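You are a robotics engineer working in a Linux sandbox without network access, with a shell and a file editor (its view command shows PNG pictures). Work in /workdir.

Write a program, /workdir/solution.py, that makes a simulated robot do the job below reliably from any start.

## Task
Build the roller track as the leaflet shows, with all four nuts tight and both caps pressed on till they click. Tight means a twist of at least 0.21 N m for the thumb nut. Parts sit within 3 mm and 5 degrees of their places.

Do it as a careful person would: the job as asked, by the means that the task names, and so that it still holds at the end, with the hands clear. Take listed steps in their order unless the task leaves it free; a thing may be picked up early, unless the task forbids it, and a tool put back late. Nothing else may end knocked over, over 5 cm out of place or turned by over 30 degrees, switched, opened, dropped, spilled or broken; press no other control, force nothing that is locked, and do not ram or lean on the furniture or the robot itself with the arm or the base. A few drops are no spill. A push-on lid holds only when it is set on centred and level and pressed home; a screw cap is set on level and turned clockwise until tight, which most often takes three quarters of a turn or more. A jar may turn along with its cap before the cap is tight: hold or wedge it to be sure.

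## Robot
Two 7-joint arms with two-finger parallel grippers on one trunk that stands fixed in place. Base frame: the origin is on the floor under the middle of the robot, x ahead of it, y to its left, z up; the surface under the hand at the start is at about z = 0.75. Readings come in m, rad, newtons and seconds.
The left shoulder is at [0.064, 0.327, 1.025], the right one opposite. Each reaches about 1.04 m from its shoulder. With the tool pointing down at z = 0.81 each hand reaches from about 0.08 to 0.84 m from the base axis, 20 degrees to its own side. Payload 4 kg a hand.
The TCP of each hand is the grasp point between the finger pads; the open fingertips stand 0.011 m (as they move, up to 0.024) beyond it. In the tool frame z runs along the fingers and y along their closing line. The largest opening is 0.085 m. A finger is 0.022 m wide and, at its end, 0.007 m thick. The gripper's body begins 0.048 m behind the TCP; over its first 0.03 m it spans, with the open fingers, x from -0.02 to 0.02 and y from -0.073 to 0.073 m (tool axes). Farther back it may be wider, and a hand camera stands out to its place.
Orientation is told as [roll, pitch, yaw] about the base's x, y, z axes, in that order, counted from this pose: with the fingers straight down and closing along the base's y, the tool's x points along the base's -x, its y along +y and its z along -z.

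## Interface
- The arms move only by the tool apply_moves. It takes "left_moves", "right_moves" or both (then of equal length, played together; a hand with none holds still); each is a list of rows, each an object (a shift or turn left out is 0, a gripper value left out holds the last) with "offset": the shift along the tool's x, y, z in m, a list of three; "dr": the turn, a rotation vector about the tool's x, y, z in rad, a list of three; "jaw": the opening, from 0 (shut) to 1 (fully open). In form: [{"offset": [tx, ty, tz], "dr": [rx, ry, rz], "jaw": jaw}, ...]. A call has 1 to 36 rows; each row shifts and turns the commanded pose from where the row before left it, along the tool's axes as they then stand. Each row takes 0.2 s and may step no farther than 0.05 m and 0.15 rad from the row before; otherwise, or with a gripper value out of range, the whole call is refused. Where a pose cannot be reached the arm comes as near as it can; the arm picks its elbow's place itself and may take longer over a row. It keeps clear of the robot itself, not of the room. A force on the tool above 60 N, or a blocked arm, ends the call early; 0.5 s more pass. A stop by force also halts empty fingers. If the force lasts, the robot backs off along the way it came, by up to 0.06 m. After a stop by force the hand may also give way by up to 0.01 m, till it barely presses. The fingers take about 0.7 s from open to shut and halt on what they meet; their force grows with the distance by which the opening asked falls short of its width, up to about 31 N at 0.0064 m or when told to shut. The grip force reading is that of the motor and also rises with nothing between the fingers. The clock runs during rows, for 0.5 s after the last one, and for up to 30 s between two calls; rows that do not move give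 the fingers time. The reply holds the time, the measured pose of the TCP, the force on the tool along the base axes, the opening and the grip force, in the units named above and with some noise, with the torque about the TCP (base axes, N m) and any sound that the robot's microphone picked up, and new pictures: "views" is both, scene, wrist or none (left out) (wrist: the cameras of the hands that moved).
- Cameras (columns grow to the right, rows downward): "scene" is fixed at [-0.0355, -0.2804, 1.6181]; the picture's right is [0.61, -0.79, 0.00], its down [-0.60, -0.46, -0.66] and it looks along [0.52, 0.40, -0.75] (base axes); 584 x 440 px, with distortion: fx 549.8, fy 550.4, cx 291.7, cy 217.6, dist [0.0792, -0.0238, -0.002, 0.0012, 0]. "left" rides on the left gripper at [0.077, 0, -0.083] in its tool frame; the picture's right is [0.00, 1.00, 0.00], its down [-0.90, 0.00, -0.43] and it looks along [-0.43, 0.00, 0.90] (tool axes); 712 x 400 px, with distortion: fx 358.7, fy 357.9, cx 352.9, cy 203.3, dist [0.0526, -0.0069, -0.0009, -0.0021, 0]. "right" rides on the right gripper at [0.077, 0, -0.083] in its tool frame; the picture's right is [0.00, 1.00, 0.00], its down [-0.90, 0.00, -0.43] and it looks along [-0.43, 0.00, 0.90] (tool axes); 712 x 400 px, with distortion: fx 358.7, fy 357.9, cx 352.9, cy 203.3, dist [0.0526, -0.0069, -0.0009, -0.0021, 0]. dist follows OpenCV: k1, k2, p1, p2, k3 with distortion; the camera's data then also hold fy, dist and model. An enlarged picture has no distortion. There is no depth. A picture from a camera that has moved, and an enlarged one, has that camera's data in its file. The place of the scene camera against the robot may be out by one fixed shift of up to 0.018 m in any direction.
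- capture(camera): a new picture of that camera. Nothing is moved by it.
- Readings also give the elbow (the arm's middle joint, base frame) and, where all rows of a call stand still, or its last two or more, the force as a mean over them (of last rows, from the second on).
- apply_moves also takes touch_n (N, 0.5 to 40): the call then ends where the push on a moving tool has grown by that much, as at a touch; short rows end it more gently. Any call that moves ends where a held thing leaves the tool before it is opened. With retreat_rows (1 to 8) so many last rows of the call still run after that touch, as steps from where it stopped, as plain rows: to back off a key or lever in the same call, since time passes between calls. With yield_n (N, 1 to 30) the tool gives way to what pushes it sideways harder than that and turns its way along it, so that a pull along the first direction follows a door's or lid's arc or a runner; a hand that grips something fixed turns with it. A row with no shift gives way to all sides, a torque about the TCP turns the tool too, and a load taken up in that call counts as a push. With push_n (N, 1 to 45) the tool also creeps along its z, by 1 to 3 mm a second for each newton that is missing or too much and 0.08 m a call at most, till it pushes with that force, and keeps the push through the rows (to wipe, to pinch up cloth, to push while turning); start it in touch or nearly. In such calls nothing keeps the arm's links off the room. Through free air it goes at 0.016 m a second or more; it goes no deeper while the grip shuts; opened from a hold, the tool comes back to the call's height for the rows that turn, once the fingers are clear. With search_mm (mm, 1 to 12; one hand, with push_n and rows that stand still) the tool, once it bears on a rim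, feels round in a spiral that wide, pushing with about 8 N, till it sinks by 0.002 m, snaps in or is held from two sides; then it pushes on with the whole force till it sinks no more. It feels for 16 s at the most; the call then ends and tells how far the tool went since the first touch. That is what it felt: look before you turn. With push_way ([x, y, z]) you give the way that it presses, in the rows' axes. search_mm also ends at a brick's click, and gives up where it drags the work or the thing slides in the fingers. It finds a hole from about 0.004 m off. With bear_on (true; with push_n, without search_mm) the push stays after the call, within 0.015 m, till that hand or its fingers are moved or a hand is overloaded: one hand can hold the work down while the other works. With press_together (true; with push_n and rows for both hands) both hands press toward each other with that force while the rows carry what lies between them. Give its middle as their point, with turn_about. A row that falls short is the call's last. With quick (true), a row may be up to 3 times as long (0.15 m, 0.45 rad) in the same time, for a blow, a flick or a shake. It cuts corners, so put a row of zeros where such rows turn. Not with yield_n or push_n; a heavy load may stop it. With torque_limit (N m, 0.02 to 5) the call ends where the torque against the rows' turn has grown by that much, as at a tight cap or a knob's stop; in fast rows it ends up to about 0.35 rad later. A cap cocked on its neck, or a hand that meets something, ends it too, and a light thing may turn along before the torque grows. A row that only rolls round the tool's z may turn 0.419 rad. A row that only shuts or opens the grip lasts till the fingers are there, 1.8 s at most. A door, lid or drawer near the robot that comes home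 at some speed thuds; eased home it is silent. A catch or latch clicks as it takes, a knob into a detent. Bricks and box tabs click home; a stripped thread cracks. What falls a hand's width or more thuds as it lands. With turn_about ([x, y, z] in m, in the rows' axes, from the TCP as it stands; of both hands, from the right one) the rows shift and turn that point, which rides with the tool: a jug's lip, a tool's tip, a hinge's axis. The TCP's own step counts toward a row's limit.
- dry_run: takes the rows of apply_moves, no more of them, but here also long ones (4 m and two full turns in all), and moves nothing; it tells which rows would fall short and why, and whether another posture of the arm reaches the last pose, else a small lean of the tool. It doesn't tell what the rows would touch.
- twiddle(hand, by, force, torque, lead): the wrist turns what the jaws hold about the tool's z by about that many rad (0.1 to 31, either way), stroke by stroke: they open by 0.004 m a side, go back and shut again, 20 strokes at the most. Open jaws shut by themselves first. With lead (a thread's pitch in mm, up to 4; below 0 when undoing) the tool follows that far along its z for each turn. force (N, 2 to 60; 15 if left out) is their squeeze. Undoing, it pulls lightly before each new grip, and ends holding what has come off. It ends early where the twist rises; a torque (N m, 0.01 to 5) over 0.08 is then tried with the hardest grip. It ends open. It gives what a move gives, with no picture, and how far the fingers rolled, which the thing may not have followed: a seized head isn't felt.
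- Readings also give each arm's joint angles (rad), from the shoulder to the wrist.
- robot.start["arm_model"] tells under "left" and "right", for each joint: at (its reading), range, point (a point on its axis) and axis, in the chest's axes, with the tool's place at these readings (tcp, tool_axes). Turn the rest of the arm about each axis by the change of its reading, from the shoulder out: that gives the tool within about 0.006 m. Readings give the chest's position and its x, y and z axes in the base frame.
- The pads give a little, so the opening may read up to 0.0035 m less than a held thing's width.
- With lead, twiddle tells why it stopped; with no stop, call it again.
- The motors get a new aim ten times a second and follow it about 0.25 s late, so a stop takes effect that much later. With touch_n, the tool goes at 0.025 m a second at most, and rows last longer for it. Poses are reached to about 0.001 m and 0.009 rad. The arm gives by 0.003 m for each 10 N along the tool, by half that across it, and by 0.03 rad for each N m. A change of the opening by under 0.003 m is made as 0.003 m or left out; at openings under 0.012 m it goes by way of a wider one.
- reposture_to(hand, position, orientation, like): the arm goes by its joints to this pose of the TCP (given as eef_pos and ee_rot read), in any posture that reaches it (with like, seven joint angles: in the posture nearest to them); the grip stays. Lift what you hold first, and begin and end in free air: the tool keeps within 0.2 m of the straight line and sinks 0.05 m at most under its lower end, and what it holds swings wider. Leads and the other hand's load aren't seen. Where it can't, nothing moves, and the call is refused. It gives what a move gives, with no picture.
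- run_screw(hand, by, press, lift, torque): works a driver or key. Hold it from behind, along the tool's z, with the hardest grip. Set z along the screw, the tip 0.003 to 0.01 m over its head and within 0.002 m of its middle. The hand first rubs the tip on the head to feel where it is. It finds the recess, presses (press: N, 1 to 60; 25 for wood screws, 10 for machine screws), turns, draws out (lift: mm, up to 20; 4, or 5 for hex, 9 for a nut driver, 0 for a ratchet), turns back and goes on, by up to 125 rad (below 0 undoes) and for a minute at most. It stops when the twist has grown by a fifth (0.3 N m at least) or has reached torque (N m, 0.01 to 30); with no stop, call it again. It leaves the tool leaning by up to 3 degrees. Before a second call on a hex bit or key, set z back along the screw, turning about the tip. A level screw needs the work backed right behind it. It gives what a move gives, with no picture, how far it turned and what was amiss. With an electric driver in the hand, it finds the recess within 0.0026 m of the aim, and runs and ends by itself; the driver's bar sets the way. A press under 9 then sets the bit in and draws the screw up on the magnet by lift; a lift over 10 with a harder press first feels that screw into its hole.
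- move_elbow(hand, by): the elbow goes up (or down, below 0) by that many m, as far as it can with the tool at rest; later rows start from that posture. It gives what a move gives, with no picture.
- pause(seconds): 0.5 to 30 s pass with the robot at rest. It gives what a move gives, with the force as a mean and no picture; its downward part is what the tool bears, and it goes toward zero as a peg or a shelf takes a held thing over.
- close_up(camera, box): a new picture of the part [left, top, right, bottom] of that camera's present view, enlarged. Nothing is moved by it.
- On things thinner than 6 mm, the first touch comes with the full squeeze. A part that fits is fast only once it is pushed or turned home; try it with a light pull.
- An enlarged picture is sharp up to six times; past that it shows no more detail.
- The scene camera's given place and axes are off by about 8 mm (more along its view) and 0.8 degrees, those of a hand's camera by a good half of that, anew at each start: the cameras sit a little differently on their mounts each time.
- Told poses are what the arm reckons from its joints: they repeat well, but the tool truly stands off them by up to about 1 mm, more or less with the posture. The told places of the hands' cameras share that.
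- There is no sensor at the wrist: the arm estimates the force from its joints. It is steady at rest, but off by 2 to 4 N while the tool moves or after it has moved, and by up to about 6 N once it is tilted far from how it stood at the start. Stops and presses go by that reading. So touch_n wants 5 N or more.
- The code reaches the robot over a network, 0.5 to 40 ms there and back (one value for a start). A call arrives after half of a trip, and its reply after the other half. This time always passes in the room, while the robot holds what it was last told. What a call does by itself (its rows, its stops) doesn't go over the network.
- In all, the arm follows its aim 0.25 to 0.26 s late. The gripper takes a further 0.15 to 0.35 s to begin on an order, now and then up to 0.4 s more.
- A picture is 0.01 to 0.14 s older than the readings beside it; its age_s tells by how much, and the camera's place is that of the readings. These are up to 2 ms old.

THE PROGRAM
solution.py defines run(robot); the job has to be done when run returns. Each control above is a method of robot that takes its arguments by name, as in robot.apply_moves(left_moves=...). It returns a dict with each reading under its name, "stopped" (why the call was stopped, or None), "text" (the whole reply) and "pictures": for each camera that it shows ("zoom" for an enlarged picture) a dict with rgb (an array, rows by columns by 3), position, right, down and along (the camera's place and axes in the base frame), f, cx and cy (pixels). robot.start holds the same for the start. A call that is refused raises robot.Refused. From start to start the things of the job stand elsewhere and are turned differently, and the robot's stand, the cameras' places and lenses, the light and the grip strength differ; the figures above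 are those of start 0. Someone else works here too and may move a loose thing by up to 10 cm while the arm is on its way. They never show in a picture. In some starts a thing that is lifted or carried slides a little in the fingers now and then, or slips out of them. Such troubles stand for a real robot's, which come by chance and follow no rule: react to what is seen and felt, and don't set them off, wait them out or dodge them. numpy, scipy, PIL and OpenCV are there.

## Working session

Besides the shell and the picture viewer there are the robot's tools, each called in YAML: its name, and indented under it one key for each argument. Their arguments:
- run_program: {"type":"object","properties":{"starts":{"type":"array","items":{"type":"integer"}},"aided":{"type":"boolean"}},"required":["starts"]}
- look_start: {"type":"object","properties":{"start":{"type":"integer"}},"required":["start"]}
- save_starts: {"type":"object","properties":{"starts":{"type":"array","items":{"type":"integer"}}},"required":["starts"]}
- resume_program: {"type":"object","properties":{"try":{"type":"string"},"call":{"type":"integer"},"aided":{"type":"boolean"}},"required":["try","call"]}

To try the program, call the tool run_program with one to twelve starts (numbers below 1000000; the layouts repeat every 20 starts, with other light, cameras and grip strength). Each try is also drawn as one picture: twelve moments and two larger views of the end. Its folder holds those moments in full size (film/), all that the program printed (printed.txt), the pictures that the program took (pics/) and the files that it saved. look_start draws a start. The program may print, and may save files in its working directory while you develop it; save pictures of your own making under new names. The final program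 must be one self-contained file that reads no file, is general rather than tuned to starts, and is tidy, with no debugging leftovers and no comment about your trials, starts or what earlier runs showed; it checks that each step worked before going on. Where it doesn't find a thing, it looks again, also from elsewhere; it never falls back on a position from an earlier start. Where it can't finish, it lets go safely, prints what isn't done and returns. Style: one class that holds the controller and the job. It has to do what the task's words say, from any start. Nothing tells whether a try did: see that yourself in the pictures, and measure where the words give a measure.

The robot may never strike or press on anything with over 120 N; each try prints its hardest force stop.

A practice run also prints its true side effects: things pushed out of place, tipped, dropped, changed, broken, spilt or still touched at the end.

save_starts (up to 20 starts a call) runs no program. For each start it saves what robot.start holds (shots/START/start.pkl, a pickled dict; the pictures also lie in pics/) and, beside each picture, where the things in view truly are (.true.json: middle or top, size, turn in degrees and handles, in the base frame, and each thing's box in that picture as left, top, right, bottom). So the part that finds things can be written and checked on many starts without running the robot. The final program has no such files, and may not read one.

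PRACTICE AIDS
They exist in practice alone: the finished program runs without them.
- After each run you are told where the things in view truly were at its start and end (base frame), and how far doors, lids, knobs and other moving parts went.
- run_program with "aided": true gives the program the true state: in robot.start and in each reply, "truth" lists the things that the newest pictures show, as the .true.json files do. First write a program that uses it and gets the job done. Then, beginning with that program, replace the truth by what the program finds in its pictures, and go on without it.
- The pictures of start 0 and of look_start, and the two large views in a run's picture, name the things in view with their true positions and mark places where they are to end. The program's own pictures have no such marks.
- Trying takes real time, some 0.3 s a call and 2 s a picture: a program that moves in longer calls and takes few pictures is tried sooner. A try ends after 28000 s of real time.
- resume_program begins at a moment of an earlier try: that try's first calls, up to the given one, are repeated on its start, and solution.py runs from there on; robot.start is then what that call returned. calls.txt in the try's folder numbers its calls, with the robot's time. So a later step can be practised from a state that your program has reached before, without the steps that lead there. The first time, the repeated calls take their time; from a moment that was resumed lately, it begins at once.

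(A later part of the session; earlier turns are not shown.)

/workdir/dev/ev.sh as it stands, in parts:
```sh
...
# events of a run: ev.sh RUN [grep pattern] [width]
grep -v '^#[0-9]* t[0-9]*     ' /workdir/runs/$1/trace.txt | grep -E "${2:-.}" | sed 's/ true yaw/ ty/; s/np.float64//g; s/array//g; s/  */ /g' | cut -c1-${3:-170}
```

run_program:
  starts: [108,109,110,111,112,113,114,115,116,117,118,119]

```text
start 108: the program ran to its end; ended at 1407 s after 456 calls; force stops 0; side effects: none; picture: runs/018_start108/film.png
truly, at the start (base frame, m): track frame middle [0.51, 0.025, 0.797], turned -90.0 degrees; steel roller middle [0.32, 0.325, 0.774], turned 0.0 degrees; steel roller middle [0.374, 0.325, 0.774], turned 0.0 degrees; steel roller middle [0.428, 0.325, 0.774], turned 0.0 degrees; steel roller middle [0.482, 0.325, 0.774], turned 0.0 degrees; steel roller middle [0.536, 0.325, 0.774], turned 0.0 degrees; steel roller middle [0.59, 0.325, 0.774], turned 0.0 degrees; guide rail middle [0.37, 0.03, 0.765], turned -90.0 degrees; guide rail middle [0.318, 0.03, 0.765], turned -90.0 degrees; end stop middle [0.38, -0.2, 0.773], turned 60.0 degrees; thumb nut middle [0.549, -0.276, 0.766], turned -57.0 degrees; thumb nut middle [0.495, -0.363, 0.766], turned -166.0 degrees; peg cap middle [0.436, -0.286, 0.766], turned -19.0 degrees; thumb nut middle [0.635, -0.23, 0.758], turned -106.0 degrees; thumb nut middle [0.325, -0.324, 0.766], turned 51.0 degrees; peg cap middle [0.631, -0.318, 0.758], turned 167.0 degrees
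truly, at the end (base frame, m): track frame middle [0.51, 0.025, 0.797], turned -90.0 degrees; steel roller middle [0.511, 0.165, 0.792], turned -90.0 degrees; steel roller middle [0.511, 0.115, 0.792], turned -90.0 degrees; steel roller middle [0.511, 0.065, 0.792], turned -90.0 degrees; steel roller middle [0.51, -0.035, 0.792], turned -90.0 degrees; steel roller middle [0.51, -0.084, 0.792], turned -90.0 degrees; steel roller middle [0.51, 0.016, 0.792], turned -90.0 degrees; guide rail middle [0.425, 0.04, 0.805], turned -90.0 degrees; guide rail middle [0.595, 0.04, 0.805], turned -90.0 degrees; end stop middle [0.509, -0.127, 0.813], turned 90.0 degrees; thumb nut middle [0.425, 0.14, 0.82], turned -86.0 degrees; thumb nut middle [0.595, -0.06, 0.82], turned -56.0 degrees; peg cap middle [0.555, -0.128, 0.836], turned 37.0 degrees; thumb nut middle [0.425, -0.06, 0.82], turned 139.0 degrees; thumb nut middle [0.595, 0.14, 0.82], turned 126.0 degrees; peg cap middle [0.465, -0.128, 0.836], turned 141.0 degrees
At 1263 s: the cap is not where it was.
sim 1407.2 real 2824 calls 456

start 109: the program ran to its end; ended at 1768 s after 582 calls; force stops 0; side effects: none; picture: runs/018_start109/film.png
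truly, at the start (base frame, m): track frame middle [0.664, 0.079, 0.797], turned -90.0 degrees; steel roller middle [0.475, 0.38, 0.774], turned 0.0 degrees; steel roller middle [0.529, 0.38, 0.774], turned 0.0 degrees; steel roller middle [0.583, 0.379, 0.774], turned 0.0 degrees; steel roller middle [0.637, 0.379, 0.774], turned 0.0 degrees; steel roller middle [0.691, 0.379, 0.774], turned 0.0 degrees; steel roller middle [0.745, 0.379, 0.774], turned 0.0 degrees; guide rail middle [0.524, 0.085, 0.765], turned -90.0 degrees; guide rail middle [0.472, 0.085, 0.765], turned -90.0 degrees; end stop middle [0.809, -0.215, 0.76], turned 170.0 degrees; thumb nut middle [0.548, -0.172, 0.766], turned -54.0 degrees; thumb nut middle [0.476, -0.278, 0.766], turned -139.0 degrees; peg cap middle [0.492, -0.149, 0.766], turned 29.0 degrees; thumb nut middle [0.699, -0.186, 0.766], turned 85.0 degrees; thumb nut middle [0.453, -0.215, 0.766], turned -44.0 degrees; peg cap middle [0.48, -0.341, 0.758], turned 67.0 degrees
truly, at the end (base frame, m): track frame middle [0.572, 0.082, 0.797], turned -89.0 degrees; steel roller middle [0.571, 0.222, 0.792], turned -89.0 degrees; steel roller middle [0.572, 0.172, 0.792], turned -89.0 degrees; steel roller middle [0.573, 0.123, 0.792], turned -89.0 degrees; steel roller middle [0.575, 0.022, 0.792], turned -89.0 degrees; steel roller middle [0.575, -0.027, 0.792], turned -89.0 degrees; steel roller middle [0.574, 0.073, 0.792], turned -89.0 degrees; guide rail middle [0.486, 0.097, 0.805], turned -89.0 degrees; guide rail middle [0.657, 0.1, 0.805], turned -89.0 degrees; end stop middle [0.575, -0.071, 0.813], turned -89.0 degrees; thumb nut middle [0.489, -0.004, 0.82], turned -161.0 degrees; thumb nut middle [0.655, 0.199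, 0.82], turned -116.0 degrees; peg cap middle [0.53, -0.071, 0.836], turned -60.0 degrees; thumb nut middle [0.659, -0.001, 0.82], turned -53.0 degrees; peg cap middle [0.62, -0.07, 0.836], turned 4.0 degrees
truly, parts that move: flat cup carton first short base flap turns from 90 (shut) to 0 (open) degrees: 0.1 at the start, 0.1 to 0.1 on the way, 0.1 at the end
At 354 s: the left hand did not get where it was going (stopped in row 4 (left hand): the held thing left the tool; the commanded pose is now the measured one).
sim 1767.9 real 3094 calls 582

start 110: the program ran to its end; ended at 1411 s after 446 calls; force stops 0; side effects: none; picture: runs/018_start110/film.png
truly, at the start (base frame, m): track frame middle [0.56, 0.125, 0.797], turned -90.0 degrees; steel roller middle [0.37, 0.425, 0.774], turned 0.0 degrees; steel roller middle [0.424, 0.425, 0.774], turned 0.0 degrees; steel roller middle [0.478, 0.425, 0.774], turned 0.0 degrees; steel roller middle [0.532, 0.425, 0.774], turned 0.0 degrees; steel roller middle [0.586, 0.425, 0.774], turned 0.0 degrees; steel roller middle [0.64, 0.425, 0.774], turned 0.0 degrees; guide rail middle [0.42, 0.13, 0.765], turned -90.0 degrees; guide rail middle [0.368, 0.13, 0.765], turned -90.0 degrees; end stop middle [0.535, -0.098, 0.773], turned -90.0 degrees; thumb nut middle [0.411, -0.125, 0.766], turned 9.0 degrees; thumb nut middle [0.478, -0.228, 0.766], turned 28.0 degrees; peg cap middle [0.517, -0.16, 0.766], turned 104.0 degrees; thumb nut middle [0.556, -0.141, 0.766], turned -73.0 degrees; thumb nut middle [0.469, -0.289, 0.758], turned 45.0 degrees; peg cap middle [0.655, -0.208, 0.766], turned -101.0 degrees
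truly, at the end (base frame, m): track frame middle [0.56, 0.125, 0.797], turned -90.0 degrees; steel roller middle [0.558, 0.266, 0.792], turned -90.0 degrees; steel roller middle [0.558, 0.216, 0.792], turned -90.0 degrees; steel roller middle [0.56, 0.165, 0.792], turned -90.0 degrees; steel roller middle [0.56, 0.065, 0.792], turned -91.0 degrees; steel roller middle [0.56, 0.016, 0.792], turned -90.0 degrees; steel roller middle [0.561, 0.116, 0.792], turned -90.0 degrees; guide rail middle [0.475, 0.14, 0.805], turned -90.0 degrees; guide rail middle [0.645, 0.139, 0.805], turned -90.0 degrees; end stop middle [0.559, -0.028, 0.813], turned -90.0 degrees; thumb nut middle [0.475, 0.24, 0.82], turned 10.0 degrees; thumb nut middle [0.645, 0.04, 0.82], turned 8.0 degrees; peg cap middle [0.515, -0.028, 0.836], turned 69.0 degrees; thumb nut middle [0.475, 0.04, 0.82], turned -13.0 degrees; thumb nut middle [0.645, 0.24, 0.82], turned 35.0 degrees; peg cap middle [0.605, -0.028, 0.836], turned -159.0 degrees
At 1236 s: the end stop is not where it was.
sim 1410.5 real 2909 calls 446

start 111: the program ran to its end; ended at 183 s after 158 calls; force stops 0; side effects: none; picture: runs/018_start111/film.png
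truly, at the start (base frame, m): track frame middle [0.51, -0.075, 0.797], turned -90.0 degrees; steel roller middle [0.32, 0.225, 0.774], turned 0.0 degrees; steel roller middle [0.374, 0.225, 0.774], turned 0.0 degrees; steel roller middle [0.428, 0.225, 0.774], turned 0.0 degrees; steel roller middle [0.482, 0.225, 0.774], turned 0.0 degrees; steel roller middle [0.536, 0.225, 0.774], turned 0.0 degrees; steel roller middle [0.59, 0.225, 0.774], turned 0.0 degrees; guide rail middle [0.37, -0.07, 0.765], turned -90.0 degrees; guide rail middle [0.318, -0.07, 0.765], turned -90.0 degrees; end stop middle [0.471, -0.313, 0.773], turned -99.0 degrees; thumb nut middle [0.321, -0.304, 0.766], turned 45.0 degrees; thumb nut middle [0.441, -0.469, 0.766], turned 101.0 degrees; peg cap middle [0.509, -0.373, 0.766], turned -142.0 degrees; thumb nut middle [0.379, -0.25, 0.766], turned -46.0 degrees; thumb nut middle [0.63, -0.486, 0.758], turned -145.0 degrees; peg cap middle [0.358, -0.417, 0.766], turned 149.0 degrees
truly, at the end (base frame, m): track frame middle [0.51, -0.075, 0.797], turned -90.0 degrees; steel roller middle [0.32, 0.225, 0.774], turned 0.0 degrees; steel roller middle [0.374, 0.225, 0.774], turned 0.0 degrees; steel roller middle [0.428, 0.225, 0.774], turned 0.0 degrees; steel roller middle [0.482, 0.225, 0.774], turned 0.0 degrees; steel roller middle [0.536, 0.225, 0.774], turned 0.0 degrees; steel roller middle [0.59, 0.225, 0.774], turned 0.0 degrees; guide rail middle [0.37, -0.07, 0.765], turned -90.0 degrees; guide rail middle [0.318, -0.07, 0.765], turned -90.0 degrees; end stop middle [0.471, -0.313, 0.773], turned -99.0 degrees; thumb nut middle [0.321, -0.304, 0.766], turned 45.0 degrees; thumb nut middle [0.441, -0.469, 0.766],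 turned 101.0 degrees; peg cap middle [0.509, -0.373, 0.766], turned -142.0 degrees; thumb nut middle [0.379, -0.25, 0.766], turned -46.0 degrees; thumb nut middle [0.63, -0.486, 0.758], turned -145.0 degrees; peg cap middle [0.358, -0.417, 0.766], turned 149.0 degrees
At 15 s: the right hand did not get where it was going (None).
At 27 s: the right hand did not get where it was going (None).
At 40 s: the right hand did not get where it was going (None).
At 53 s: the right hand did not get where it was going (None).
At 66 s: the right hand did not get where it was going (None).
At 81 s: the right hand did not get where it was going (None).
At 96 s: the right hand did not get where it was going (None).
At 111 s: the right hand did not get where it was going (None).
At 126 s: the right hand did not get where it was going (None).
At 140 s: the right hand did not get where it was going (None).
At 153 s: the right hand did not get where it was going (None).
At 168 s: the right hand did not get where it was going (None).
Not done: 6 of 6 rollers.
Not done: 2 of 2 guide rails.
Not done: 4 of 4 thumb nuts.
Not done: 1 of 1 end stops.
Not done: 2 of 2 caps.
sim 182.9 real 201 calls 158

start 112: the program ran to its end; ended at 1439 s after 450 calls; force stops 0; side effects: none; picture: runs/018_start112/film.png
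truly, at the start (base frame, m): track frame middle [0.61, -0.025, 0.797], turned -90.0 degrees; steel roller middle [0.42, 0.275, 0.774], turned 0.0 degrees; steel roller middle [0.474, 0.275, 0.774], turned 0.0 degrees; steel roller middle [0.528, 0.275, 0.774], turned 0.0 degrees; steel roller middle [0.582, 0.275, 0.774], turned 0.0 degrees; steel roller middle [0.636, 0.275, 0.774], turned 0.0 degrees; steel roller middle [0.69, 0.275, 0.774], turned 0.0 degrees; guide rail middle [0.47, -0.02, 0.765], turned -90.0 degrees; guide rail middle [0.418, -0.02, 0.765], turned -90.0 degrees; end stop middle [0.695, -0.34, 0.773], turned 164.0 degrees; thumb nut middle [0.482, -0.258, 0.766], turned -150.0 degrees; thumb nut middle [0.505, -0.353, 0.766], turned -88.0 degrees; peg cap middle [0.582, -0.217, 0.766], turned 28.0 degrees; thumb nut middle [0.712, -0.226, 0.766], turned -71.0 degrees; thumb nut middle [0.452, -0.429, 0.759], turned 44.0 degrees; peg cap middle [0.458, -0.381, 0.766], turned -176.0 degrees
truly, at the end (base frame, m): track frame middle [0.609, -0.025, 0.797], turned -89.0 degrees; steel roller middle [0.607, 0.115, 0.792], turned -89.0 degrees; steel roller middle [0.607, 0.065, 0.792], turned -89.0 degrees; steel roller middle [0.607, 0.015, 0.792], turned -89.0 degrees; steel roller middle [0.61, -0.086, 0.792], turned -90.0 degrees; steel roller middle [0.61, -0.136, 0.792], turned -89.0 degrees; guide rail middle [0.523, -0.011, 0.805], turned -89.0 degrees; guide rail middle [0.694, -0.009, 0.805], turned -89.0 degrees; end stop middle [0.611, -0.178, 0.813], turned 90.0 degrees; thumb nut middle [0.522, 0.089, 0.82], turned 132.0 degrees; thumb nut middle [0.695, -0.109, 0.82], turned -47.0 degrees; peg cap middle [0.565, -0.179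, 0.836], turned -38.0 degrees; thumb nut middle [0.525, -0.111, 0.82], turned 168.0 degrees; thumb nut middle [0.692, 0.091, 0.82], turned 147.0 degrees; peg cap middle [0.655, -0.178, 0.836], turned -107.0 degrees
truly, parts that move: flat cup carton first short base flap turns from 90 (shut) to 0 (open) degrees: 0.1 at the start, 0.1 to 0.1 on the way, 0.1 at the end
At 360 s: the fingers did not close on the thumb nut as they should.
sim 1439.4 real 2870 calls 450

start 113: the program ran to its end; ended at 1496 s after 472 calls; force stops 0; side effects: none; picture: runs/018_start113/film.png
truly, at the start (base frame, m): track frame middle [0.56, 0.025, 0.797], turned -90.0 degrees; steel roller middle [0.37, 0.325, 0.774], turned 0.0 degrees; steel roller middle [0.424, 0.325, 0.774], turned 0.0 degrees; steel roller middle [0.478, 0.325, 0.774], turned 0.0 degrees; steel roller middle [0.532, 0.325, 0.774], turned 0.0 degrees; steel roller middle [0.586, 0.325, 0.774], turned 0.0 degrees; steel roller middle [0.64, 0.325, 0.774], turned 0.0 degrees; guide rail middle [0.42, 0.03, 0.765], turned -90.0 degrees; guide rail middle [0.368, 0.03, 0.765], turned -90.0 degrees; end stop middle [0.691, -0.25, 0.765], turned 176.0 degrees; thumb nut middle [0.455, -0.218, 0.766], turned 174.0 degrees; thumb nut middle [0.353, -0.276, 0.766], turned -136.0 degrees; peg cap middle [0.415, -0.205, 0.766], turned 78.0 degrees; thumb nut middle [0.539, -0.233, 0.766], turned 148.0 degrees; thumb nut middle [0.434, -0.391, 0.758], turned -125.0 degrees; peg cap middle [0.356, -0.359, 0.766], turned 39.0 degrees
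truly, at the end (base frame, m): track frame middle [0.56, 0.025, 0.797], turned -90.0 degrees; steel roller middle [0.559, 0.165, 0.792], turned 90.0 degrees; steel roller middle [0.559, 0.115, 0.792], turned -90.0 degrees; steel roller middle [0.56, 0.064, 0.792], turned -90.0 degrees; steel roller middle [0.559, -0.035, 0.792], turned -90.0 degrees; steel roller middle [0.561, -0.085, 0.792], turned -90.0 degrees; steel roller middle [0.56, 0.015, 0.792], turned -90.0 degrees; guide rail middle [0.475, 0.041, 0.805], turned -90.0 degrees; guide rail middle [0.645, 0.039, 0.805], turned 90.0 degrees; end stop middle [0.56, -0.128, 0.813], turned 90.0 degrees; thumb nut middle [0.475, 0.14, 0.82], turned -170.0 degrees; thumb nut middle [0.645, -0.06, 0.82], turned -15.0 degrees; peg cap middle [0.515, -0.128, 0.836], turned 109.0 degrees; thumb nut middle [0.475, -0.06, 0.82], turned 41.0 degrees; thumb nut middle [0.645, 0.14, 0.82], turned -167.0 degrees; peg cap middle [0.605, -0.128, 0.836], turned 85.0 degrees
At 300 s: the fingers did not close on the guide rail as they should.
sim 1496.0 real 2989 calls 472

start 114: the program ran to its end; ended at 1386 s after 411 calls; force stops 0; side effects: none; picture: runs/018_start114/film.png
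truly, at the start (base frame, m): track frame middle [0.56, 0.125, 0.797], turned -90.0 degrees; steel roller middle [0.37, 0.425, 0.774], turned 0.0 degrees; steel roller middle [0.424, 0.425, 0.774], turned 0.0 degrees; steel roller middle [0.478, 0.425, 0.774], turned 0.0 degrees; steel roller middle [0.532, 0.425, 0.774], turned 0.0 degrees; steel roller middle [0.586, 0.425, 0.774], turned 0.0 degrees; steel roller middle [0.64, 0.425, 0.774], turned 0.0 degrees; guide rail middle [0.42, 0.13, 0.765], turned -90.0 degrees; guide rail middle [0.368, 0.13, 0.765], turned -90.0 degrees; end stop middle [0.622, -0.146, 0.773], turned -52.0 degrees; thumb nut middle [0.526, -0.135, 0.766], turned -139.0 degrees; thumb nut middle [0.525, -0.279, 0.759], turned 174.0 degrees; peg cap middle [0.521, -0.07, 0.766], turned 106.0 degrees; thumb nut middle [0.699, -0.047, 0.758], turned 40.0 degrees; thumb nut middle [0.414, -0.212, 0.766], turned 28.0 degrees; peg cap middle [0.42, -0.252, 0.766], turned -179.0 degrees
truly, at the end (base frame, m): track frame middle [0.56, 0.125, 0.797], turned -90.0 degrees; steel roller middle [0.56, 0.265, 0.792], turned -90.0 degrees; steel roller middle [0.56, 0.215, 0.792], turned -90.0 degrees; steel roller middle [0.56, 0.165, 0.792], turned -90.0 degrees; steel roller middle [0.56, 0.065, 0.792], turned -90.0 degrees; steel roller middle [0.561, 0.015, 0.792], turned -90.0 degrees; steel roller middle [0.559, 0.115, 0.792], turned -90.0 degrees; guide rail middle [0.475, 0.141, 0.805], turned -90.0 degrees; guide rail middle [0.646, 0.14, 0.805], turned -90.0 degrees; end stop middle [0.56, -0.027, 0.813], turned -90.0 degrees; thumb nut middle [0.475, 0.24, 0.82], turned -134.0 degrees; thumb nut middle [0.645, 0.24, 0.82],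 turned -173.0 degrees; peg cap middle [0.515, -0.028, 0.836], turned 56.0 degrees; thumb nut middle [0.475, 0.04, 0.82], turned 30.0 degrees; thumb nut middle [0.645, 0.04, 0.82], turned -73.0 degrees; peg cap middle [0.605, -0.028, 0.836], turned -124.0 degrees
truly, parts that move: flat cup carton first short base flap turns from 90 (shut) to 0 (open) degrees: 0.1 at the start, 0.1 to 0.1 on the way, 0.1 at the end; flat cup carton second long base flap turns from 90 (shut) to 0 (open) degrees: 0 at the start, 0 to 0 on the way, 0 at the end
sim 1386.3 real 3003 calls 411

start 115: the program ran to its end; ended at 1419 s after 448 calls; force stops 0; side effects: none; picture: runs/018_start115/film.png
truly, at the start (base frame, m): track frame middle [0.61, -0.025, 0.797], turned -90.0 degrees; steel roller middle [0.42, 0.275, 0.774], turned 0.0 degrees; steel roller middle [0.474, 0.275, 0.774], turned 0.0 degrees; steel roller middle [0.528, 0.275, 0.774], turned 0.0 degrees; steel roller middle [0.582, 0.275, 0.774], turned 0.0 degrees; steel roller middle [0.636, 0.275, 0.774], turned 0.0 degrees; steel roller middle [0.69, 0.275, 0.774], turned 0.0 degrees; guide rail middle [0.47, -0.02, 0.765], turned -90.0 degrees; guide rail middle [0.417, -0.011, 0.765], turned -90.0 degrees; end stop middle [0.719, -0.342, 0.773], turned 151.0 degrees; thumb nut middle [0.607, -0.266, 0.766], turned -142.0 degrees; thumb nut middle [0.404, -0.284, 0.766], turned 162.0 degrees; peg cap middle [0.659, -0.217, 0.766], turned -16.0 degrees; thumb nut middle [0.758, -0.244, 0.758], turned 101.0 degrees; thumb nut middle [0.445, -0.411, 0.766], turned -99.0 degrees; peg cap middle [0.577, -0.382, 0.766], turned 100.0 degrees
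truly, at the end (base frame, m): track frame middle [0.61, -0.025, 0.797], turned -90.0 degrees; steel roller middle [0.61, 0.114, 0.792], turned -90.0 degrees; steel roller middle [0.609, 0.065, 0.792], turned -91.0 degrees; steel roller middle [0.609, 0.015, 0.792], turned -90.0 degrees; steel roller middle [0.611, -0.085, 0.792], turned -90.0 degrees; steel roller middle [0.61, -0.135, 0.792], turned -90.0 degrees; steel roller middle [0.611, -0.035, 0.792], turned -90.0 degrees; guide rail middle [0.525, -0.01, 0.805], turned -90.0 degrees; guide rail middle [0.695, -0.01, 0.805], turned -89.0 degrees; end stop middle [0.61, -0.179, 0.813], turned 90.0 degrees; thumb nut middle [0.525, -0.11, 0.82], turned 110.0 degrees; thumb nut middle [0.695, -0.11, 0.82], turned -168.0 degrees; peg cap middle [0.565, -0.178, 0.836], turned -107.0 degrees; thumb nut middle [0.525, 0.09, 0.82], turned 71.0 degrees; thumb nut middle [0.695, 0.09, 0.82], turned -133.0 degrees; peg cap middle [0.655, -0.178, 0.836], turned 163.0 degrees
truly, parts that move: flat cup carton second long base flap turns from 90 (shut) to 0 (open) degrees: 0 at the start, 0 to 0 on the way, 0 at the end
At 1276 s: the cap is not where it was.
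sim 1419.2 real 2849 calls 448

start 116: the program ran to its end; ended at 1384 s after 417 calls; force stops 0; side effects: none; picture: runs/018_start116/film.png
truly, at the start (base frame, m): track frame middle [0.614, -0.008, 0.797], turned -90.0 degrees; steel roller middle [0.425, 0.293, 0.774], turned 0.0 degrees; steel roller middle [0.479, 0.293, 0.774], turned 0.0 degrees; steel roller middle [0.533, 0.292, 0.774], turned 0.0 degrees; steel roller middle [0.587, 0.292, 0.774], turned 0.0 degrees; steel roller middle [0.641, 0.292, 0.774], turned 0.0 degrees; steel roller middle [0.695, 0.292, 0.774], turned 0.0 degrees; guide rail middle [0.474, -0.002, 0.765], turned -90.0 degrees; guide rail middle [0.422, -0.002, 0.765], turned -90.0 degrees; end stop middle [0.589, -0.231, 0.773], turned -90.0 degrees; thumb nut middle [0.66, -0.288, 0.766], turned 180.0 degrees; thumb nut middle [0.556, -0.381, 0.766], turned -73.0 degrees; peg cap middle [0.581, -0.293, 0.766], turned 88.0 degrees; thumb nut middle [0.461, -0.252, 0.766], turned 172.0 degrees; thumb nut middle [0.406, -0.336, 0.766], turned 95.0 degrees; peg cap middle [0.428, -0.438, 0.758], turned 172.0 degrees
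truly, at the end (base frame, m): track frame middle [0.614, -0.008, 0.797], turned -90.0 degrees; steel roller middle [0.614, 0.132, 0.792], turned -90.0 degrees; steel roller middle [0.613, 0.082, 0.792], turned -90.0 degrees; steel roller middle [0.613, 0.032, 0.792], turned -90.0 degrees; steel roller middle [0.613, -0.067, 0.792], turned -90.0 degrees; steel roller middle [0.615, -0.118, 0.792], turned -90.0 degrees; steel roller middle [0.614, -0.018, 0.792], turned -90.0 degrees; guide rail middle [0.529, 0.007, 0.805], turned -90.0 degrees; guide rail middle [0.698, 0.008, 0.805], turned -90.0 degrees; end stop middle [0.614, -0.161, 0.813], turned -90.0 degrees; thumb nut middle [0.529, -0.093, 0.82], turned 69.0 degrees; thumb nut middle [0.529, 0.107, 0.82], turned 172.0 degrees; thumb nut middle [0.699, 0.108, 0.82], turned 121.0 degrees; peg cap middle [0.659, -0.16, 0.836], turned -105.0 degrees
sim 1384.0 real 2767 calls 417

start 117: the program ran to its end; ended at 1355 s after 415 calls; force stops 0; side effects: none; picture: runs/018_start117/film.png
truly, at the start (base frame, m): track frame middle [0.56, 0.025, 0.797], turned -90.0 degrees; steel roller middle [0.37, 0.325, 0.774], turned 0.0 degrees; steel roller middle [0.424, 0.325, 0.774], turned 0.0 degrees; steel roller middle [0.478, 0.325, 0.774], turned 0.0 degrees; steel roller middle [0.532, 0.325, 0.774], turned 0.0 degrees; steel roller middle [0.586, 0.325, 0.774], turned 0.0 degrees; steel roller middle [0.64, 0.325, 0.774], turned 0.0 degrees; guide rail middle [0.42, 0.03, 0.765], turned -90.0 degrees; guide rail middle [0.368, 0.03, 0.765], turned -90.0 degrees; end stop middle [0.396, -0.208, 0.773], turned -97.0 degrees; thumb nut middle [0.689, -0.137, 0.758],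 turned -38.0 degrees; thumb nut middle [0.686, -0.378, 0.758], turned 65.0 degrees; peg cap middle [0.539, -0.214, 0.766], turned 111.0 degrees; thumb nut middle [0.708, -0.21, 0.758], turned -29.0 degrees; thumb nut middle [0.372, -0.357, 0.766], turned -4.0 degrees; peg cap middle [0.489, -0.322, 0.766], turned 93.0 degrees
truly, at the end (base frame, m): track frame middle [0.56, 0.025, 0.797], turned -90.0 degrees; steel roller middle [0.561, 0.165, 0.792], turned 90.0 degrees; steel roller middle [0.56, 0.115, 0.792], turned -90.0 degrees; steel roller middle [0.56, 0.064, 0.792], turned -90.0 degrees; steel roller middle [0.56, -0.035, 0.792], turned -90.0 degrees; steel roller middle [0.561, -0.085, 0.792], turned -90.0 degrees; steel roller middle [0.561, 0.015, 0.792], turned -90.0 degrees; guide rail middle [0.475, 0.041, 0.805], turned -90.0 degrees; guide rail middle [0.646, 0.041, 0.805], turned -90.0 degrees; end stop middle [0.56, -0.128, 0.813], turned -90.0 degrees; thumb nut middle [0.475, -0.06, 0.82], turned -177.0 degrees; thumb nut middle [0.645, -0.06, 0.82], turned -136.0 degrees; peg cap middle [0.515, -0.128, 0.836], turned 33.0 degrees; thumb nut middle [0.475, 0.14, 0.82], turned -71.0 degrees; thumb nut middle [0.645, 0.14, 0.82], turned -68.0 degrees; peg cap middle [0.605, -0.128, 0.836], turned 144.0 degrees
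sim 1354.8 real 2787 calls 415

start 118: the program ran to its end; ended at 1595 s after 535 calls; force stops 0; side effects: none; picture: runs/018_start118/film.png
truly, at the start (base frame, m): track frame middle [0.61, 0.075, 0.797], turned -90.0 degrees; steel roller middle [0.42, 0.375, 0.774], turned 0.0 degrees; steel roller middle [0.474, 0.375, 0.774], turned 0.0 degrees; steel roller middle [0.528, 0.375, 0.774], turned 0.0 degrees; steel roller middle [0.582, 0.375, 0.774], turned 0.0 degrees; steel roller middle [0.636, 0.375, 0.774], turned 0.0 degrees; steel roller middle [0.69, 0.375, 0.774], turned 0.0 degrees; guide rail middle [0.47, 0.08, 0.765], turned -90.0 degrees; guide rail middle [0.418, 0.08, 0.765], turned -90.0 degrees; end stop middle [0.692, -0.152, 0.773], turned -85.0 degrees; thumb nut middle [0.673, -0.205, 0.766], turned -5.0 degrees; thumb nut middle [0.43, -0.292, 0.766], turned 160.0 degrees; peg cap middle [0.745, -0.069, 0.758], turned 144.0 degrees; thumb nut middle [0.729, -0.217, 0.759], turned 26.0 degrees; thumb nut middle [0.729, -0.286, 0.759], turned -10.0 degrees; peg cap middle [0.412, -0.338, 0.758], turned -97.0 degrees
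truly, at the end (base frame, m): track frame middle [0.577, 0.075, 0.797], turned -89.0 degrees; steel roller middle [0.575, 0.215, 0.792], turned -89.0 degrees; steel roller middle [0.576, 0.165, 0.792], turned -89.0 degrees; steel roller middle [0.576, 0.115, 0.792], turned -89.0 degrees; steel roller middle [0.58, 0.015, 0.792], turned -89.0 degrees; steel roller middle [0.579, -0.035, 0.792], turned -89.0 degrees; steel roller middle [0.579, 0.065, 0.792], turned -89.0 degrees; guide rail middle [0.491, 0.087, 0.805], turned -89.0 degrees; guide rail middle [0.662, 0.092, 0.805], turned -89.0 degrees; end stop middle [0.58, -0.078, 0.813], turned -89.0 degrees; thumb nut middle [0.494, -0.012, 0.82], turned -112.0 degrees; thumb nut middle [0.659, 0.192, 0.82], turned -171.0 degrees; peg cap middle [0.535, -0.079, 0.836], turned 119.0 degrees; thumb nut middle [0.489, 0.188, 0.82], turned 1.0 degrees; thumb nut middle [0.664, -0.008, 0.82], turned -34.0 degrees; peg cap middle [0.625, -0.077, 0.836], turned -134.0 degrees
At 530 s: the thumb nut is not in its seat.
At 1467 s: the fingers met something above the cap.
sim 1595.4 real 3223 calls 535

start 119: the program ran to its end; ended at 1685 s after 557 calls; force stops 0; side effects: none; picture: runs/018_start119/film.png
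truly, at the start (base frame, m): track frame middle [0.61, 0.075, 0.797], turned -90.0 degrees; steel roller middle [0.42, 0.375, 0.774], turned 0.0 degrees; steel roller middle [0.474, 0.375, 0.774], turned 0.0 degrees; steel roller middle [0.528, 0.375, 0.774], turned 0.0 degrees; steel roller middle [0.582, 0.375, 0.774], turned 0.0 degrees; steel roller middle [0.636, 0.375, 0.774], turned 0.0 degrees; steel roller middle [0.69, 0.375, 0.774], turned 0.0 degrees; guide rail middle [0.47, 0.08, 0.765], turned -90.0 degrees; guide rail middle [0.418, 0.08, 0.765], turned -90.0 degrees; end stop middle [0.524, -0.174, 0.773], turned 91.0 degrees; thumb nut middle [0.755, -0.031, 0.758], turned -67.0 degrees; thumb nut middle [0.445, -0.308, 0.766], turned -151.0 degrees; peg cap middle [0.692, -0.201, 0.766], turned -120.0 degrees; thumb nut middle [0.455, -0.12, 0.766], turned -24.0 degrees; thumb nut middle [0.395, -0.168, 0.766], turned 101.0 degrees; peg cap middle [0.593, -0.351, 0.758], turned -1.0 degrees
truly, at the end (base frame, m): track frame middle [0.572, 0.078, 0.797], turned -88.0 degrees; steel roller middle [0.568, 0.218, 0.792], turned -88.0 degrees; steel roller middle [0.57, 0.168, 0.792], turned -88.0 degrees; steel roller middle [0.571, 0.118, 0.792], turned -88.0 degrees; steel roller middle [0.575, 0.018, 0.792], turned -88.0 degrees; steel roller middle [0.577, -0.032, 0.792], turned -88.0 degrees; steel roller middle [0.573, 0.068, 0.792], turned -88.0 degrees; guide rail middle [0.486, 0.089, 0.805], turned -88.0 degrees; guide rail middle [0.656, 0.096, 0.805], turned -88.0 degrees; end stop middle [0.577, -0.076, 0.813], turned 92.0 degrees; thumb nut middle [0.49, -0.01, 0.82], turned -105.0 degrees; thumb nut middle [0.653, 0.196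, 0.82], turned -156.0 degrees; peg cap middle [0.533, -0.077, 0.836], turned 149.0 degrees; thumb nut middle [0.483, 0.19, 0.82], turned -21.0 degrees; thumb nut middle [0.66, -0.004, 0.82], turned 173.0 degrees; peg cap middle [0.622, -0.073, 0.836], turned -76.0 degrees
truly, parts that move: flat sock carton first short base flap turns from 90 (shut) to 0 (open) degrees: 0 at the start, 0 to 0 on the way, 0 at the end; flat cup carton second long base flap turns from 90 (shut) to 0 (open) degrees: 0 at the start, 0 to 0 on the way, 0 at the end
At 466 s: the thumb nut is not where it was.
At 1393 s: the left hand did not get where it was going (stopped in row 4 (left hand): the held thing left the tool; the commanded pose is now the measured one).
sim 1684.8 real 3175 calls 557
```

```bash
cd /workdir; head -24 runs/018_start111/trace.txt | cut -c1-330
```

```text
#1 t4     repos l [0.3397 0.4805 1.0303] [ 0.   -0.    1.57] F [-0.5, -1.0, 2.5] Mz -0.19 w 0.0852 q [-1.   0.1 -0.5  1.8  0.   1.2  2. ] 
#2 t7     apply r [ 0.44   -0.3203  1.0402] [-0.   -0.   -1.57] F [0.1, -0.5, -0.6] Mz 0.17 w 0.0852 q [ 2.2 -0.3  1.9  1.7  0.3  1.3  1.2] 
#4 t9     apply r [ 0.6198 -0.3184  1.0401] [-0.    0.   -1.56] F [1.9, -0.2, -1.1] Mz 0.09 w 0.0852 q [ 2.7 -0.8  2.2  1.   0.6  1.6  1.2] 
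#6 t11     apply r [ 0.6208 -0.2606  1.0407] [ 0.01 -0.   -0.61] F [1.5, -1.5, -1.9] Mz 0.08 w 0.0852 q [ 2.8 -0.8  2.   1.   0.8  1.7  2. ] 
#8 t13     apply r [ 0.539  -0.1602  1.0398] [-0.   -0.01 -1.57] F [0.7, -1.5, -1.2] Mz 0.13 w 0.0852 q [ 2.9 -0.6  2.1  1.2  0.5  1.5  0.9] 
#10 t15     apply r [ 0.5408 -0.074   1.0408] [ 0.    0.   -1.57] F [0.3, -0.1, -1.9] Mz 0.15 w 0.0852 q [ 3.1 -1.   1.6  1.1  1.   1.8  0.5] right hand out of reach, approached as far as the arm can: row 3 (row 3: joint 1 at its end (1 is at the shoulder); short by 0.022 m and 0.0 rad)
#10 t15 TROUBLE the right hand did not get where it was going (None)
#11 t16     pause r [ 0.5408 -0.0741  1.0409] [ 0.    0.   -1.57] F [0.2, 0.0, -1.9] Mz 0.15 w 0.0852 q [ 3.1 -1.   1.6  1.1  1.   1.8  0.5] 
#12 t17     apply r [ 0.5408 -0.0742  1.0408] [ 0.    0.   -1.57] F [0.3, 0.0, -1.9] Mz 0.15 w 0.0852 q [ 3.1 -1.   1.6  1.1  1.   1.8  0.5] 
#13 t18     apply r [ 0.5415 -0.0749  1.0473] [ 0.    0.   -1.58] F [-0.2, 1.0, -2.9] Mz 0.05 w 0.0852 q [ 3.1 -1.   1.6  1.1  1.   1.8  0.5] right hand out of reach, approached as far as the arm can: row 1 (row 1: joint 1 at its end (1 is at the shoulder); short by 0.006 m and 0.0 rad)
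#14 t19     apply r [ 0.5429 -0.0762  1.0565] [ 0.01  0.01 -1.59] F [1.0, -0.5, -1.3] Mz 0.1 w 0.0604 q [ 3.1 -0.9  1.6  1.1  1.   1.8  0.5] right hand out of reach, approached as far as the arm can: row 1 (row 1: joint 1 at its end (1 is at the shoulder); short by 0.016 m and 0.017 rad)
#15 t21     apply r [ 0.3806 -0.3206  1.0399] [-0.   -0.   -1.57] F [1.2, 1.8, -1.1] Mz 0.19 w 0.0852 q [ 2.2 -0.9  1.1  1.9  0.8  1.8  0.5] 
#17 t22     apply r [ 0.5605 -0.3196  1.0403] [-0.01  0.   -1.57] F [0.2, -1.0, -1.7] Mz 0.23 w 0.0852 q [ 2.5 -0.9  1.5  1.3  1.   1.8  0.9] 
#19 t24     apply r [ 0.56 -0.26  1.04] [ 0.   -0.01 -0.6 ] F [0.6, -1.4, -2.4] Mz 0.07 w 0.0852 q [ 2.6 -1.   1.5  1.3  1.   1.8  1.7] 
#21 t26     apply r [ 0.4793 -0.1602  1.0392] [-0.   -0.   -1.58] F [1.1, -1.0, -1.0] Mz 0.1 w 0.0852 q [ 2.7 -0.7  1.7  1.5  0.7  1.6  0.5] 
#23 t27     apply r [ 0.4799 -0.0492  1.0403] [ 0.    0.   -1.57] F [1.8, -1.0, -1.1] Mz 0.03 w 0.0852 q [ 3.1 -0.9  1.6  1.3  0.9  1.7  0.4] right hand out of reach, approached as far as the arm can: row 4 (row 4: joint 1 at its end (1 is at the shoulder); short by 0.033 m and 0.0 rad)
#23 t27 TROUBLE the right hand did not get where it was going (None)
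#24 t29     pause r [ 0.4799 -0.0496  1.0406] [ 0.    0.   -1.57] F [1.7, -0.9, -1.1] Mz 0.04 w 0.0852 q [ 3.1 -0.9  1.6  1.3  0.9  1.7  0.4] 
#25 t30     apply r [ 0.4799 -0.0496  1.0405] [ 0.    0.   -1.57] F [1.8, -1.0, -1.1] Mz 0.03 w 0.0852 q [ 3.1 -0.9  1.6  1.3  0.9  1.7  0.4] 
#26 t30     apply r [ 0.4798 -0.051   1.0551] [ 0.    0.01 -1.57] F [1.8, 0.0, -1.0] Mz 0.08 w 0.0852 q [ 3.1 -0.8  1.7  1.2  0.8  1.7  0.4] right hand out of reach, approached as far as the arm can: row 2 (row 2: joint 1 at its end (1 is at the shoulder); short by 0.011 m and 0.0 rad)
#27 t32     apply r [ 0.4807 -0.0514  1.0631] [ 0.    0.01 -1.58] F [1.3, 1.7, -2.0] Mz 0.06 w 0.06 q [ 3.1 -0.8  1.7  1.2  0.8  1.7  0.4] right hand out of reach, approached as far as the arm can: row 1 (row 1: joint 1 at its end (1 is at the shoulder); short by 0.016 m and 0.0 rad)
#28 t34     apply r [ 0.4811 -0.3213  1.039 ] [ 0.    0.01 -1.57] F [2.0, -0.7, -0.9] Mz 0.21 w 0.0852 q [ 2.3 -0.9  1.4  1.6  0.9  1.7  0.7] 
#30 t35     apply r [ 0.659  -0.3184  1.0396] [-0.01 -0.   -1.57] F [2.0, -0.1, -1.3] Mz 0.04 w 0.0852 q [ 2.8 -1.   1.7  0.8  1.1  1.9  1.1] 
#32 t37     apply r [ 0.6605 -0.26    1.0404] [ 0.   -0.01 -0.6 ] F [2.2, -1.2, 0.6] Mz 0.1 w 0.0852 q [ 2.9 -1.1  1.6  0.8  1.2  1.9  2. ] 
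```

```bash
cd /workdir; for s in 109 112 113 118 119; do echo == $s; grep -n -B9 TROUBLE runs/018_start$s/trace.txt | sed 's/ true yaw/ ty/; s/np.float64//g; s/array//g; s/  */ /g' | cut -c1-210 | cut -d- -f2- ; done
```

```text
== 109
#209 t344 apply l [0.4731 0.0929 0.9003] [0. 0.35 1.57] F [1.5, -0.3, 1.3] Mz -0.02 w 0.0493 q [-0.3 0.7 -0.9 1.8 0.3 0.8 0.9] 
#210 t345 apply l [0.4731 0.0923 0.845 ] [-0. 0.35 1.56] F [0.9, -0.4, 0.3] Mz 0.06 w 0.0493 q [-0.2 0.7 -0.8 1.8 0.3 0.6 0.9] 
#211 t345 identify sup 0.92 [0.8 0.85 0.91 0.88] guide rail [0.4725 0.0848 0.764 ] z[-0. 0. 1.] x[0.005 1. ] 
#211 t345 plan guide rail {'final': False, 'slant': 0, 'onward': [0, 0]} 0.1s ('left', 1.1, 'pick', ([ 90., -20., 0.]), 'place', ([-180., -0., -20.]), 'grip', ([-1.1, 0. , 22.5]), 0.011)
#212 t348 apply l [0.4722 0.092 0.8451] [-0. 0.35 1.56] F [0.5, 0.2, 0.1] Mz 0.09 w 0.0301 q [-0.2 0.7 -0.8 1.8 0.3 0.6 0.9] 
#213 t350 apply l [0.4719 0.0907 0.806 ] [0. 0.34 1.57] F [1.8, -0.1, 0.1] Mz -0.06 w 0.0301 q [-0.2 0.8 -0.7 1.9 0.4 0.5 0.9] 
#214 t352 apply l [0.4725 0.0913 0.7855] [0. 0.35 1.57] F [1.0, -0.4, 0.1] Mz -0.08 w 0.0301 q [-0.1 0.8 -0.7 1.9 0.4 0.5 0.9] 
#215 t353 apply l [0.4725 0.0913 0.7857] [-0. 0.35 1.57] F [1.0, -0.6, 0.2] Mz -0.13 w 0.0189 q [-0.1 0.8 -0.7 1.9 0.4 0.5 0.9] 
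#216 t354 apply l [0.4732 0.091 0.8051] [-0. 0.35 1.57] F [1.0, 1.3, -0.7] Mz -0.12 w 0.0 q [-0.2 0.8 -0.7 1.9 0.4 0.5 0.9] stopped in row 4 (left hand): the held thing left the tool; the commanded pose is 
209:#216 t354 TROUBLE the left hand did not get where it was going (stopped in row 4 (left hand): the held thing left the tool; the commanded pose is now the measured one)
== 112
#220 t351 plan thumb nut {} 0.2s ('right', 0.02, 'pick', ([-159., -0., 0.]), 'place', ([-135., -0., 0.]), 'grip', ([ 0. , -0. , 19.4]), 0.011)
#221 t353 apply r [ 0.4819 -0.2602 0.9015] [-0. 0. -2.78] F [-1.1, 0.5, 0.3] Mz 0.0 w 0.0571 q [ 0. 0.4 -0.2 1.8 0.1 0.9 0.1] 
#222 t354 apply r [ 0.4831 -0.2586 0.8435] [ 0. -0. -2.78] F [0.1, 1.4, 0.3] Mz 0.06 w 0.0571 q [ 0.1 0.6 -0.1 1.9 0.1 0.7 0.1] 
#223 t354 identify sup 0.93 [0.81 0.79 0.82 0.78] thumb nut [ 0.4825 -0.2593 0.7649] z[-0. -0. 1.] x[-0.195 -0.981] 
#223 t354 plan thumb nut {} 0.3s ('right', 0.01, 'pick', ([-161., 0., -0.]), 'place', ([-135., -0., 0.]), 'grip', ([ 0. , -0. , 19.4]), 0.011)
#224 t356 apply r [ 0.4826 -0.2592 0.8445] [ 0. 0. -2.81] F [1.1, 1.0, 0.6] Mz 0.02 w 0.0391 q [ 0.1 0.5 -0.1 1.9 0.1 0.7 0.1] 
#225 t358 apply r [ 0.4821 -0.2593 0.8034] [ 0. -0. -2.82] F [0.4, 0.8, 1.2] Mz -0.04 w 0.0391 q [ 0.1 0.6 -0.1 1.9 0.1 0.6 0. ] 
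#226 t359 apply r [ 0.483 -0.259 0.7847] [ 0. 0. -2.81] F [-0.1, 1.2, 0.9] Mz -0.05 w 0.0391 q [ 0.1 0.7 -0.1 1.9 0.1 0.6 0. ] 
#227 t360 apply r [ 0.483 -0.259 0.7847] [ 0. 0. -2.81] F [-0.1, 1.1, 1.0] Mz -0.05 w 0.0 q [ 0.1 0.7 -0.1 1.9 0.1 0.6 0. ] 
237:#227 t360 TROUBLE the fingers did not close on the thumb nut as they should
== 113
#182 t290 plan guide rail {} 0.1s ('left', 0.48, 'pick', ([90., 0., 0.]), 'place', ([90., 0., 0.]), 'grip', ([ 0. , 0. , 19.4]), 0.011)
#183 t292 apply l [0.3675 0.0304 0.9006] [-0. -0. 1.57] F [1.0, -1.1, 0.9] Mz -0.09 w 0.0492 q [ 0.4 0.5 -0.6 1.8 0.4 1. 0.5] 
#184 t293 apply l [0.3678 0.0313 0.8436] [0. 0. 1.57] F [2.1, -0.2, 0.5] Mz -0.1 w 0.0492 q [ 0.4 0.6 -0.6 1.8 0.4 0.8 0.4] 
#185 t293 identify sup 0.92 [0.86 0.88 0.81 0.92] guide rail [0.3674 0.0307 0.7645] z[-0. -0. 1.] x[0. 1.] 
#185 t293 plan guide rail {} 0.1s ('left', 0.46, 'pick', ([90., 0., -0.]), 'place', ([90., 0., 0.]), 'grip', ([ 0. , -0. , 19.4]), 0.011)
#186 t295 apply l [0.3678 0.0298 0.8441] [0. 0. 1.57] F [2.0, -0.4, 0.8] Mz 0.04 w 0.0303 q [ 0.4 0.6 -0.6 1.8 0.4 0.8 0.4] 
#187 t297 apply l [0.3676 0.0311 0.8037] [ 0. -0. 1.57] F [0.4, 0.3, 2.1] Mz 0.0 w 0.0303 q [ 0.4 0.7 -0.5 1.9 0.5 0.7 0.4] 
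#188 t299 apply l [0.3679 0.0306 0.7833] [0. 0. 1.56] F [-0.6, -0.1, 1.8] Mz -0.08 w 0.0303 q [ 0.5 0.7 -0.5 1.9 0.5 0.6 0.3] 
#189 t300 apply l [0.3679 0.0306 0.7833] [0. 0. 1.56] F [-0.3, 0.1, 2.0] Mz -0.08 w 0.0 q [ 0.5 0.7 -0.5 1.9 0.5 0.6 0.3] 
193:#189 t300 TROUBLE the fingers did not close on the guide rail as they should
== 118
#316 t519 inhand sup [0.7 0.38 0.7 0.7 0.25 0.43 0.24] [0.1 2.6 1.1] [3. 1. 0.] thumb nut [0.6585 0.1896 0.8371] z[-0. -0. 1.] x[-0.721 0.693] 
#317 t519 track sup 0.00 [0. 0. 0.] yaw 19.4 
#318 t521 apply l [0.6612 0.1964 0.8489] [0. 0.18 2.38] F [-1.9, 0.3, -1.4] Mz 0.07 w 0.0272 q [-0.1 0.8 -0.4 1.3 0.3 0.9 0.4] stopped in row 5 (left hand): the force on the tool changed by as much as was a
#319 t527 apply l [0.6574 0.1932 0.8423] [-0. 0.18 2.38] F [-1.5, -3.0, 0.8] Mz 0.12 w 0.0268 q [-0. 0.8 -0.4 1.3 0.3 0.9 0.4] the left tool went since the first touch: [-0.0038, -0.0029, -0.0067] | stopped
#320 t528 apply l [0.6573 0.1933 0.8423] [-0. 0.18 2.38] F [-1.7, -2.7, 0.4] Mz 0.1 w 0.0508 q [-0. 0.8 -0.4 1.3 0.3 0.9 0.4] 
#321 t529 apply l [0.657 0.1929 0.8671] [-0. 0.18 2.38] F [-3.3, -0.3, -1.5] Mz -0.02 w 0.0508 q [-0. 0.8 -0.4 1.3 0.3 0.9 0.4] 
#322 t530 apply l [0.6574 0.1927 0.9168] [-0. 0.18 2.38] F [-1.5, -0.2, -1.4] Mz -0.09 w 0.0596 q [-0.1 0.8 -0.4 1.2 0.2 1. 0.4] 
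#323 t530 track sup 0.00 [0. 0. 0.] yaw 19.4 
#324 t530 confirm False sup 0.83 [-2.9 -2.3 0.1] thumb nut [0.6581 0.19 0.82 ] z[-0.01 0. 1. ] x[1. 0.018] 
340:#324 t530 TROUBLE the thumb nut is not in its seat
-
#456 t1458 plan cap {} 0.2s ('right', 0.21, 'pick', ([177., 1., 10.]), 'place', ([-119., -9., 5.]), 'grip', ([-0., -0., 20.]), 0.011)
#456 t1458 plan cap {} 0.2s ('right', 0.21, 'pick', ([177., 1., 10.]), 'place', ([-119., -9., 5.]), 'grip', ([-0., -0., 20.]), 0.011)
#457 t1460 apply r [ 0.4144 -0.34 0.9067] [-0. -0.17 3.08] F [-0.6, 0.3, -1.1] Mz -0.09 w 0.0464 q [ 0.1 0.4 0.3 1.9 -0.1 1.1 0.1] 
#458 t1461 apply r [ 0.4157 -0.3392 0.8292] [ 0. -0.18 3.08] F [1.7, 2.0, -0.8] Mz -0.14 w 0.0464 q [ 0.2 0.6 0.3 2. -0.2 0.8 0.1] 
#459 t1461 identify sup 0.68 [0.2 0.74 0.71 0.57] cap [ 0.4115 -0.3385 0.7522] z[-0. 0. 1.] x[-0.441 0.897] 
#459 t1461 plan cap {} 0.2s ('right', 0.2, 'pick', ([176., 1., 10.]), 'place', ([-119., -9., 5.]), 'grip', ([-0., -0., 20.]), 0.011)
#460 t1464 apply r [ 0.4152 -0.3385 0.8321] [ 0. -0.17 3.08] F [0.2, 1.2, -1.6] Mz -0.19 w 0.0272 q [ 0.2 0.5 0.3 2. -0.2 0.8 0.1] 
#461 t1466 apply r [ 0.4147 -0.3378 0.792 ] [-0. -0.18 3.08] F [1.4, 1.5, -1.0] Mz 0.06 w 0.0272 q [ 0.1 0.6 0.2 2. -0.2 0.7 0.2] 
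#462 t1467 apply r [ 0.4155 -0.339 0.783 ] [-0. -0.18 3.08] F [0.6, 1.9, -1.2] Mz 0.05 w 0.0272 q [ 0.1 0.7 0.2 2. -0.2 0.7 0.2] stopped in row 4 (right hand): the force on the tool changed by as much as wa
481:#462 t1467 TROUBLE the fingers met something above the cap
== 119
#273 t461 apply r [0.4805 0.1914 0.8625] [-0.01 0.02 -2.34] F [-2.3, 1.4, -1.1] Mz 0.08 w 0.0503 q [ 0.8 1. -0.2 0.8 0.2 1.3 -0.2] 
#274 t462 apply r [0.4805 0.1908 0.9139] [-0.01 0.02 -2.34] F [-2.1, 1.0, -1.2] Mz 0.15 w 0.0605 q [ 0.8 1. -0.2 0.7 0.1 1.4 -0.1] 
#275 t462 track sup 0.57 [0. 0. 0.] yaw 35.3 
#276 t462 confirm True sup 0.84 [-0.5 -0.7 -0. ] thumb nut [0.4817 0.1896 0.8246] z[-0.01 0. 1. ] x[0.999 0.036] 
#276 t462 plan thumb nut {} 0.2s ('right', 0.15, 'pick', ([-162., -0., 0.]), 'place', ([-43., -0., -0.]), 'grip', ([ 0. , -0. , 19.4]), 0.011)
#276 t462 plan thumb nut {} 0.2s ('right', 0.15, 'pick', ([-162., -0., 0.]), 'place', ([-43., -0., -0.]), 'grip', ([ 0. , -0. , 19.4]), 0.011)
#277 t465 apply r [ 0.3922 -0.1671 0.9022] [-0. 0. -2.83] F [-2.4, -0.4, -0.3] Mz 0.17 w 0.0577 q [ 0.4 0.3 -0.1 2. 0. 0.8 -0.2] 
#278 t466 apply r [ 0.3934 -0.1678 0.8439] [ 0. -0. -2.83] F [-1.2, 0.3, -0.4] Mz 0.18 w 0.0577 q [ 0.4 0.4 -0.1 2. 0.1 0.6 -0.2] 
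#279 t466 identify sup 0.84 [0.81 0.66 0.7 0.43] thumb nut [ 0.3929 -0.1675 0.765 ] z[-0. -0. 1.] x[-0.764 -0.645] 
282:#279 t466 TROUBLE the thumb nut is not where it was
-
#410 t1383 apply l [ 0.5222 -0.1727 0.8504] [-0. 0. -3.13] F [1.2, -0.9, 1.3] Mz -0.15 w 0.0499 q [ 0.8 1.1 0. 0.7 -0. 1.4 -0.8] 
#411 t1383 identify sup 0.91 [0.86 0.77 0.9 0.87] end stop [ 0.522 -0.1738 0.7717] z[ 0. -0. 1.] x[1. 0.01] 
#411 t1383 plan end stop {} 0.5s ('left', 0.08, 'pick', ([-179., 0., 0.]), 'place', ([-178., -0., 0.]), 'grip', ([-0. , -0. , 17.9]), 0.011)
#412 t1386 apply l [ 0.5217 -0.1741 0.8496] [-0. 0. -3.13] F [1.5, -0.4, 0.0] Mz -0.19 w 0.0312 q [ 0.8 1.1 0. 0.7 -0. 1.4 -0.8] 
#413 t1388 apply l [ 0.522 -0.1744 0.8087] [ 0. 0. -3.13] F [0.2, 0.4, 1.4] Mz -0.2 w 0.0312 q [ 0.8 1.1 0. 0.7 -0. 1.3 -0.8] 
#414 t1389 apply l [ 0.5217 -0.1736 0.7894] [-0. 0. -3.13] F [1.1, -0.2, 1.3] Mz -0.03 w 0.0312 q [ 0.8 1.2 0. 0.7 -0. 1.3 -0.8] 
#415 t1390 apply l [ 0.522 -0.1736 0.7894] [-0. -0. -3.13] F [0.6, -0.5, 0.6] Mz -0.06 w 0.0199 q [ 0.8 1.2 0. 0.7 -0. 1.3 -0.8] 
#416 t1392 apply l [ 0.523 -0.1737 0.8097] [-0. 0. -3.13] F [0.1, -0.9, -0.4] Mz -0.23 w 0.0199 q [ 0.8 1.1 0. 0.7 -0. 1.3 -0.8] 
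#417 t1393 apply l [ 0.5383 -0.1453 0.9002] [-0. -0. -3.12] F [2.0, 0.4, -0.7] Mz -0.21 w 0.0 q [ 0.8 1. 0. 0.6 -0. 1.5 -0.8] stopped in row 4 (left hand): the held thing left the tool; the commanded pose i
421:#417 t1393 TROUBLE the left hand did not get where it was going (stopped in row 4 (left hand): the held thing left the tool; the commanded pose is now the measured one)
```

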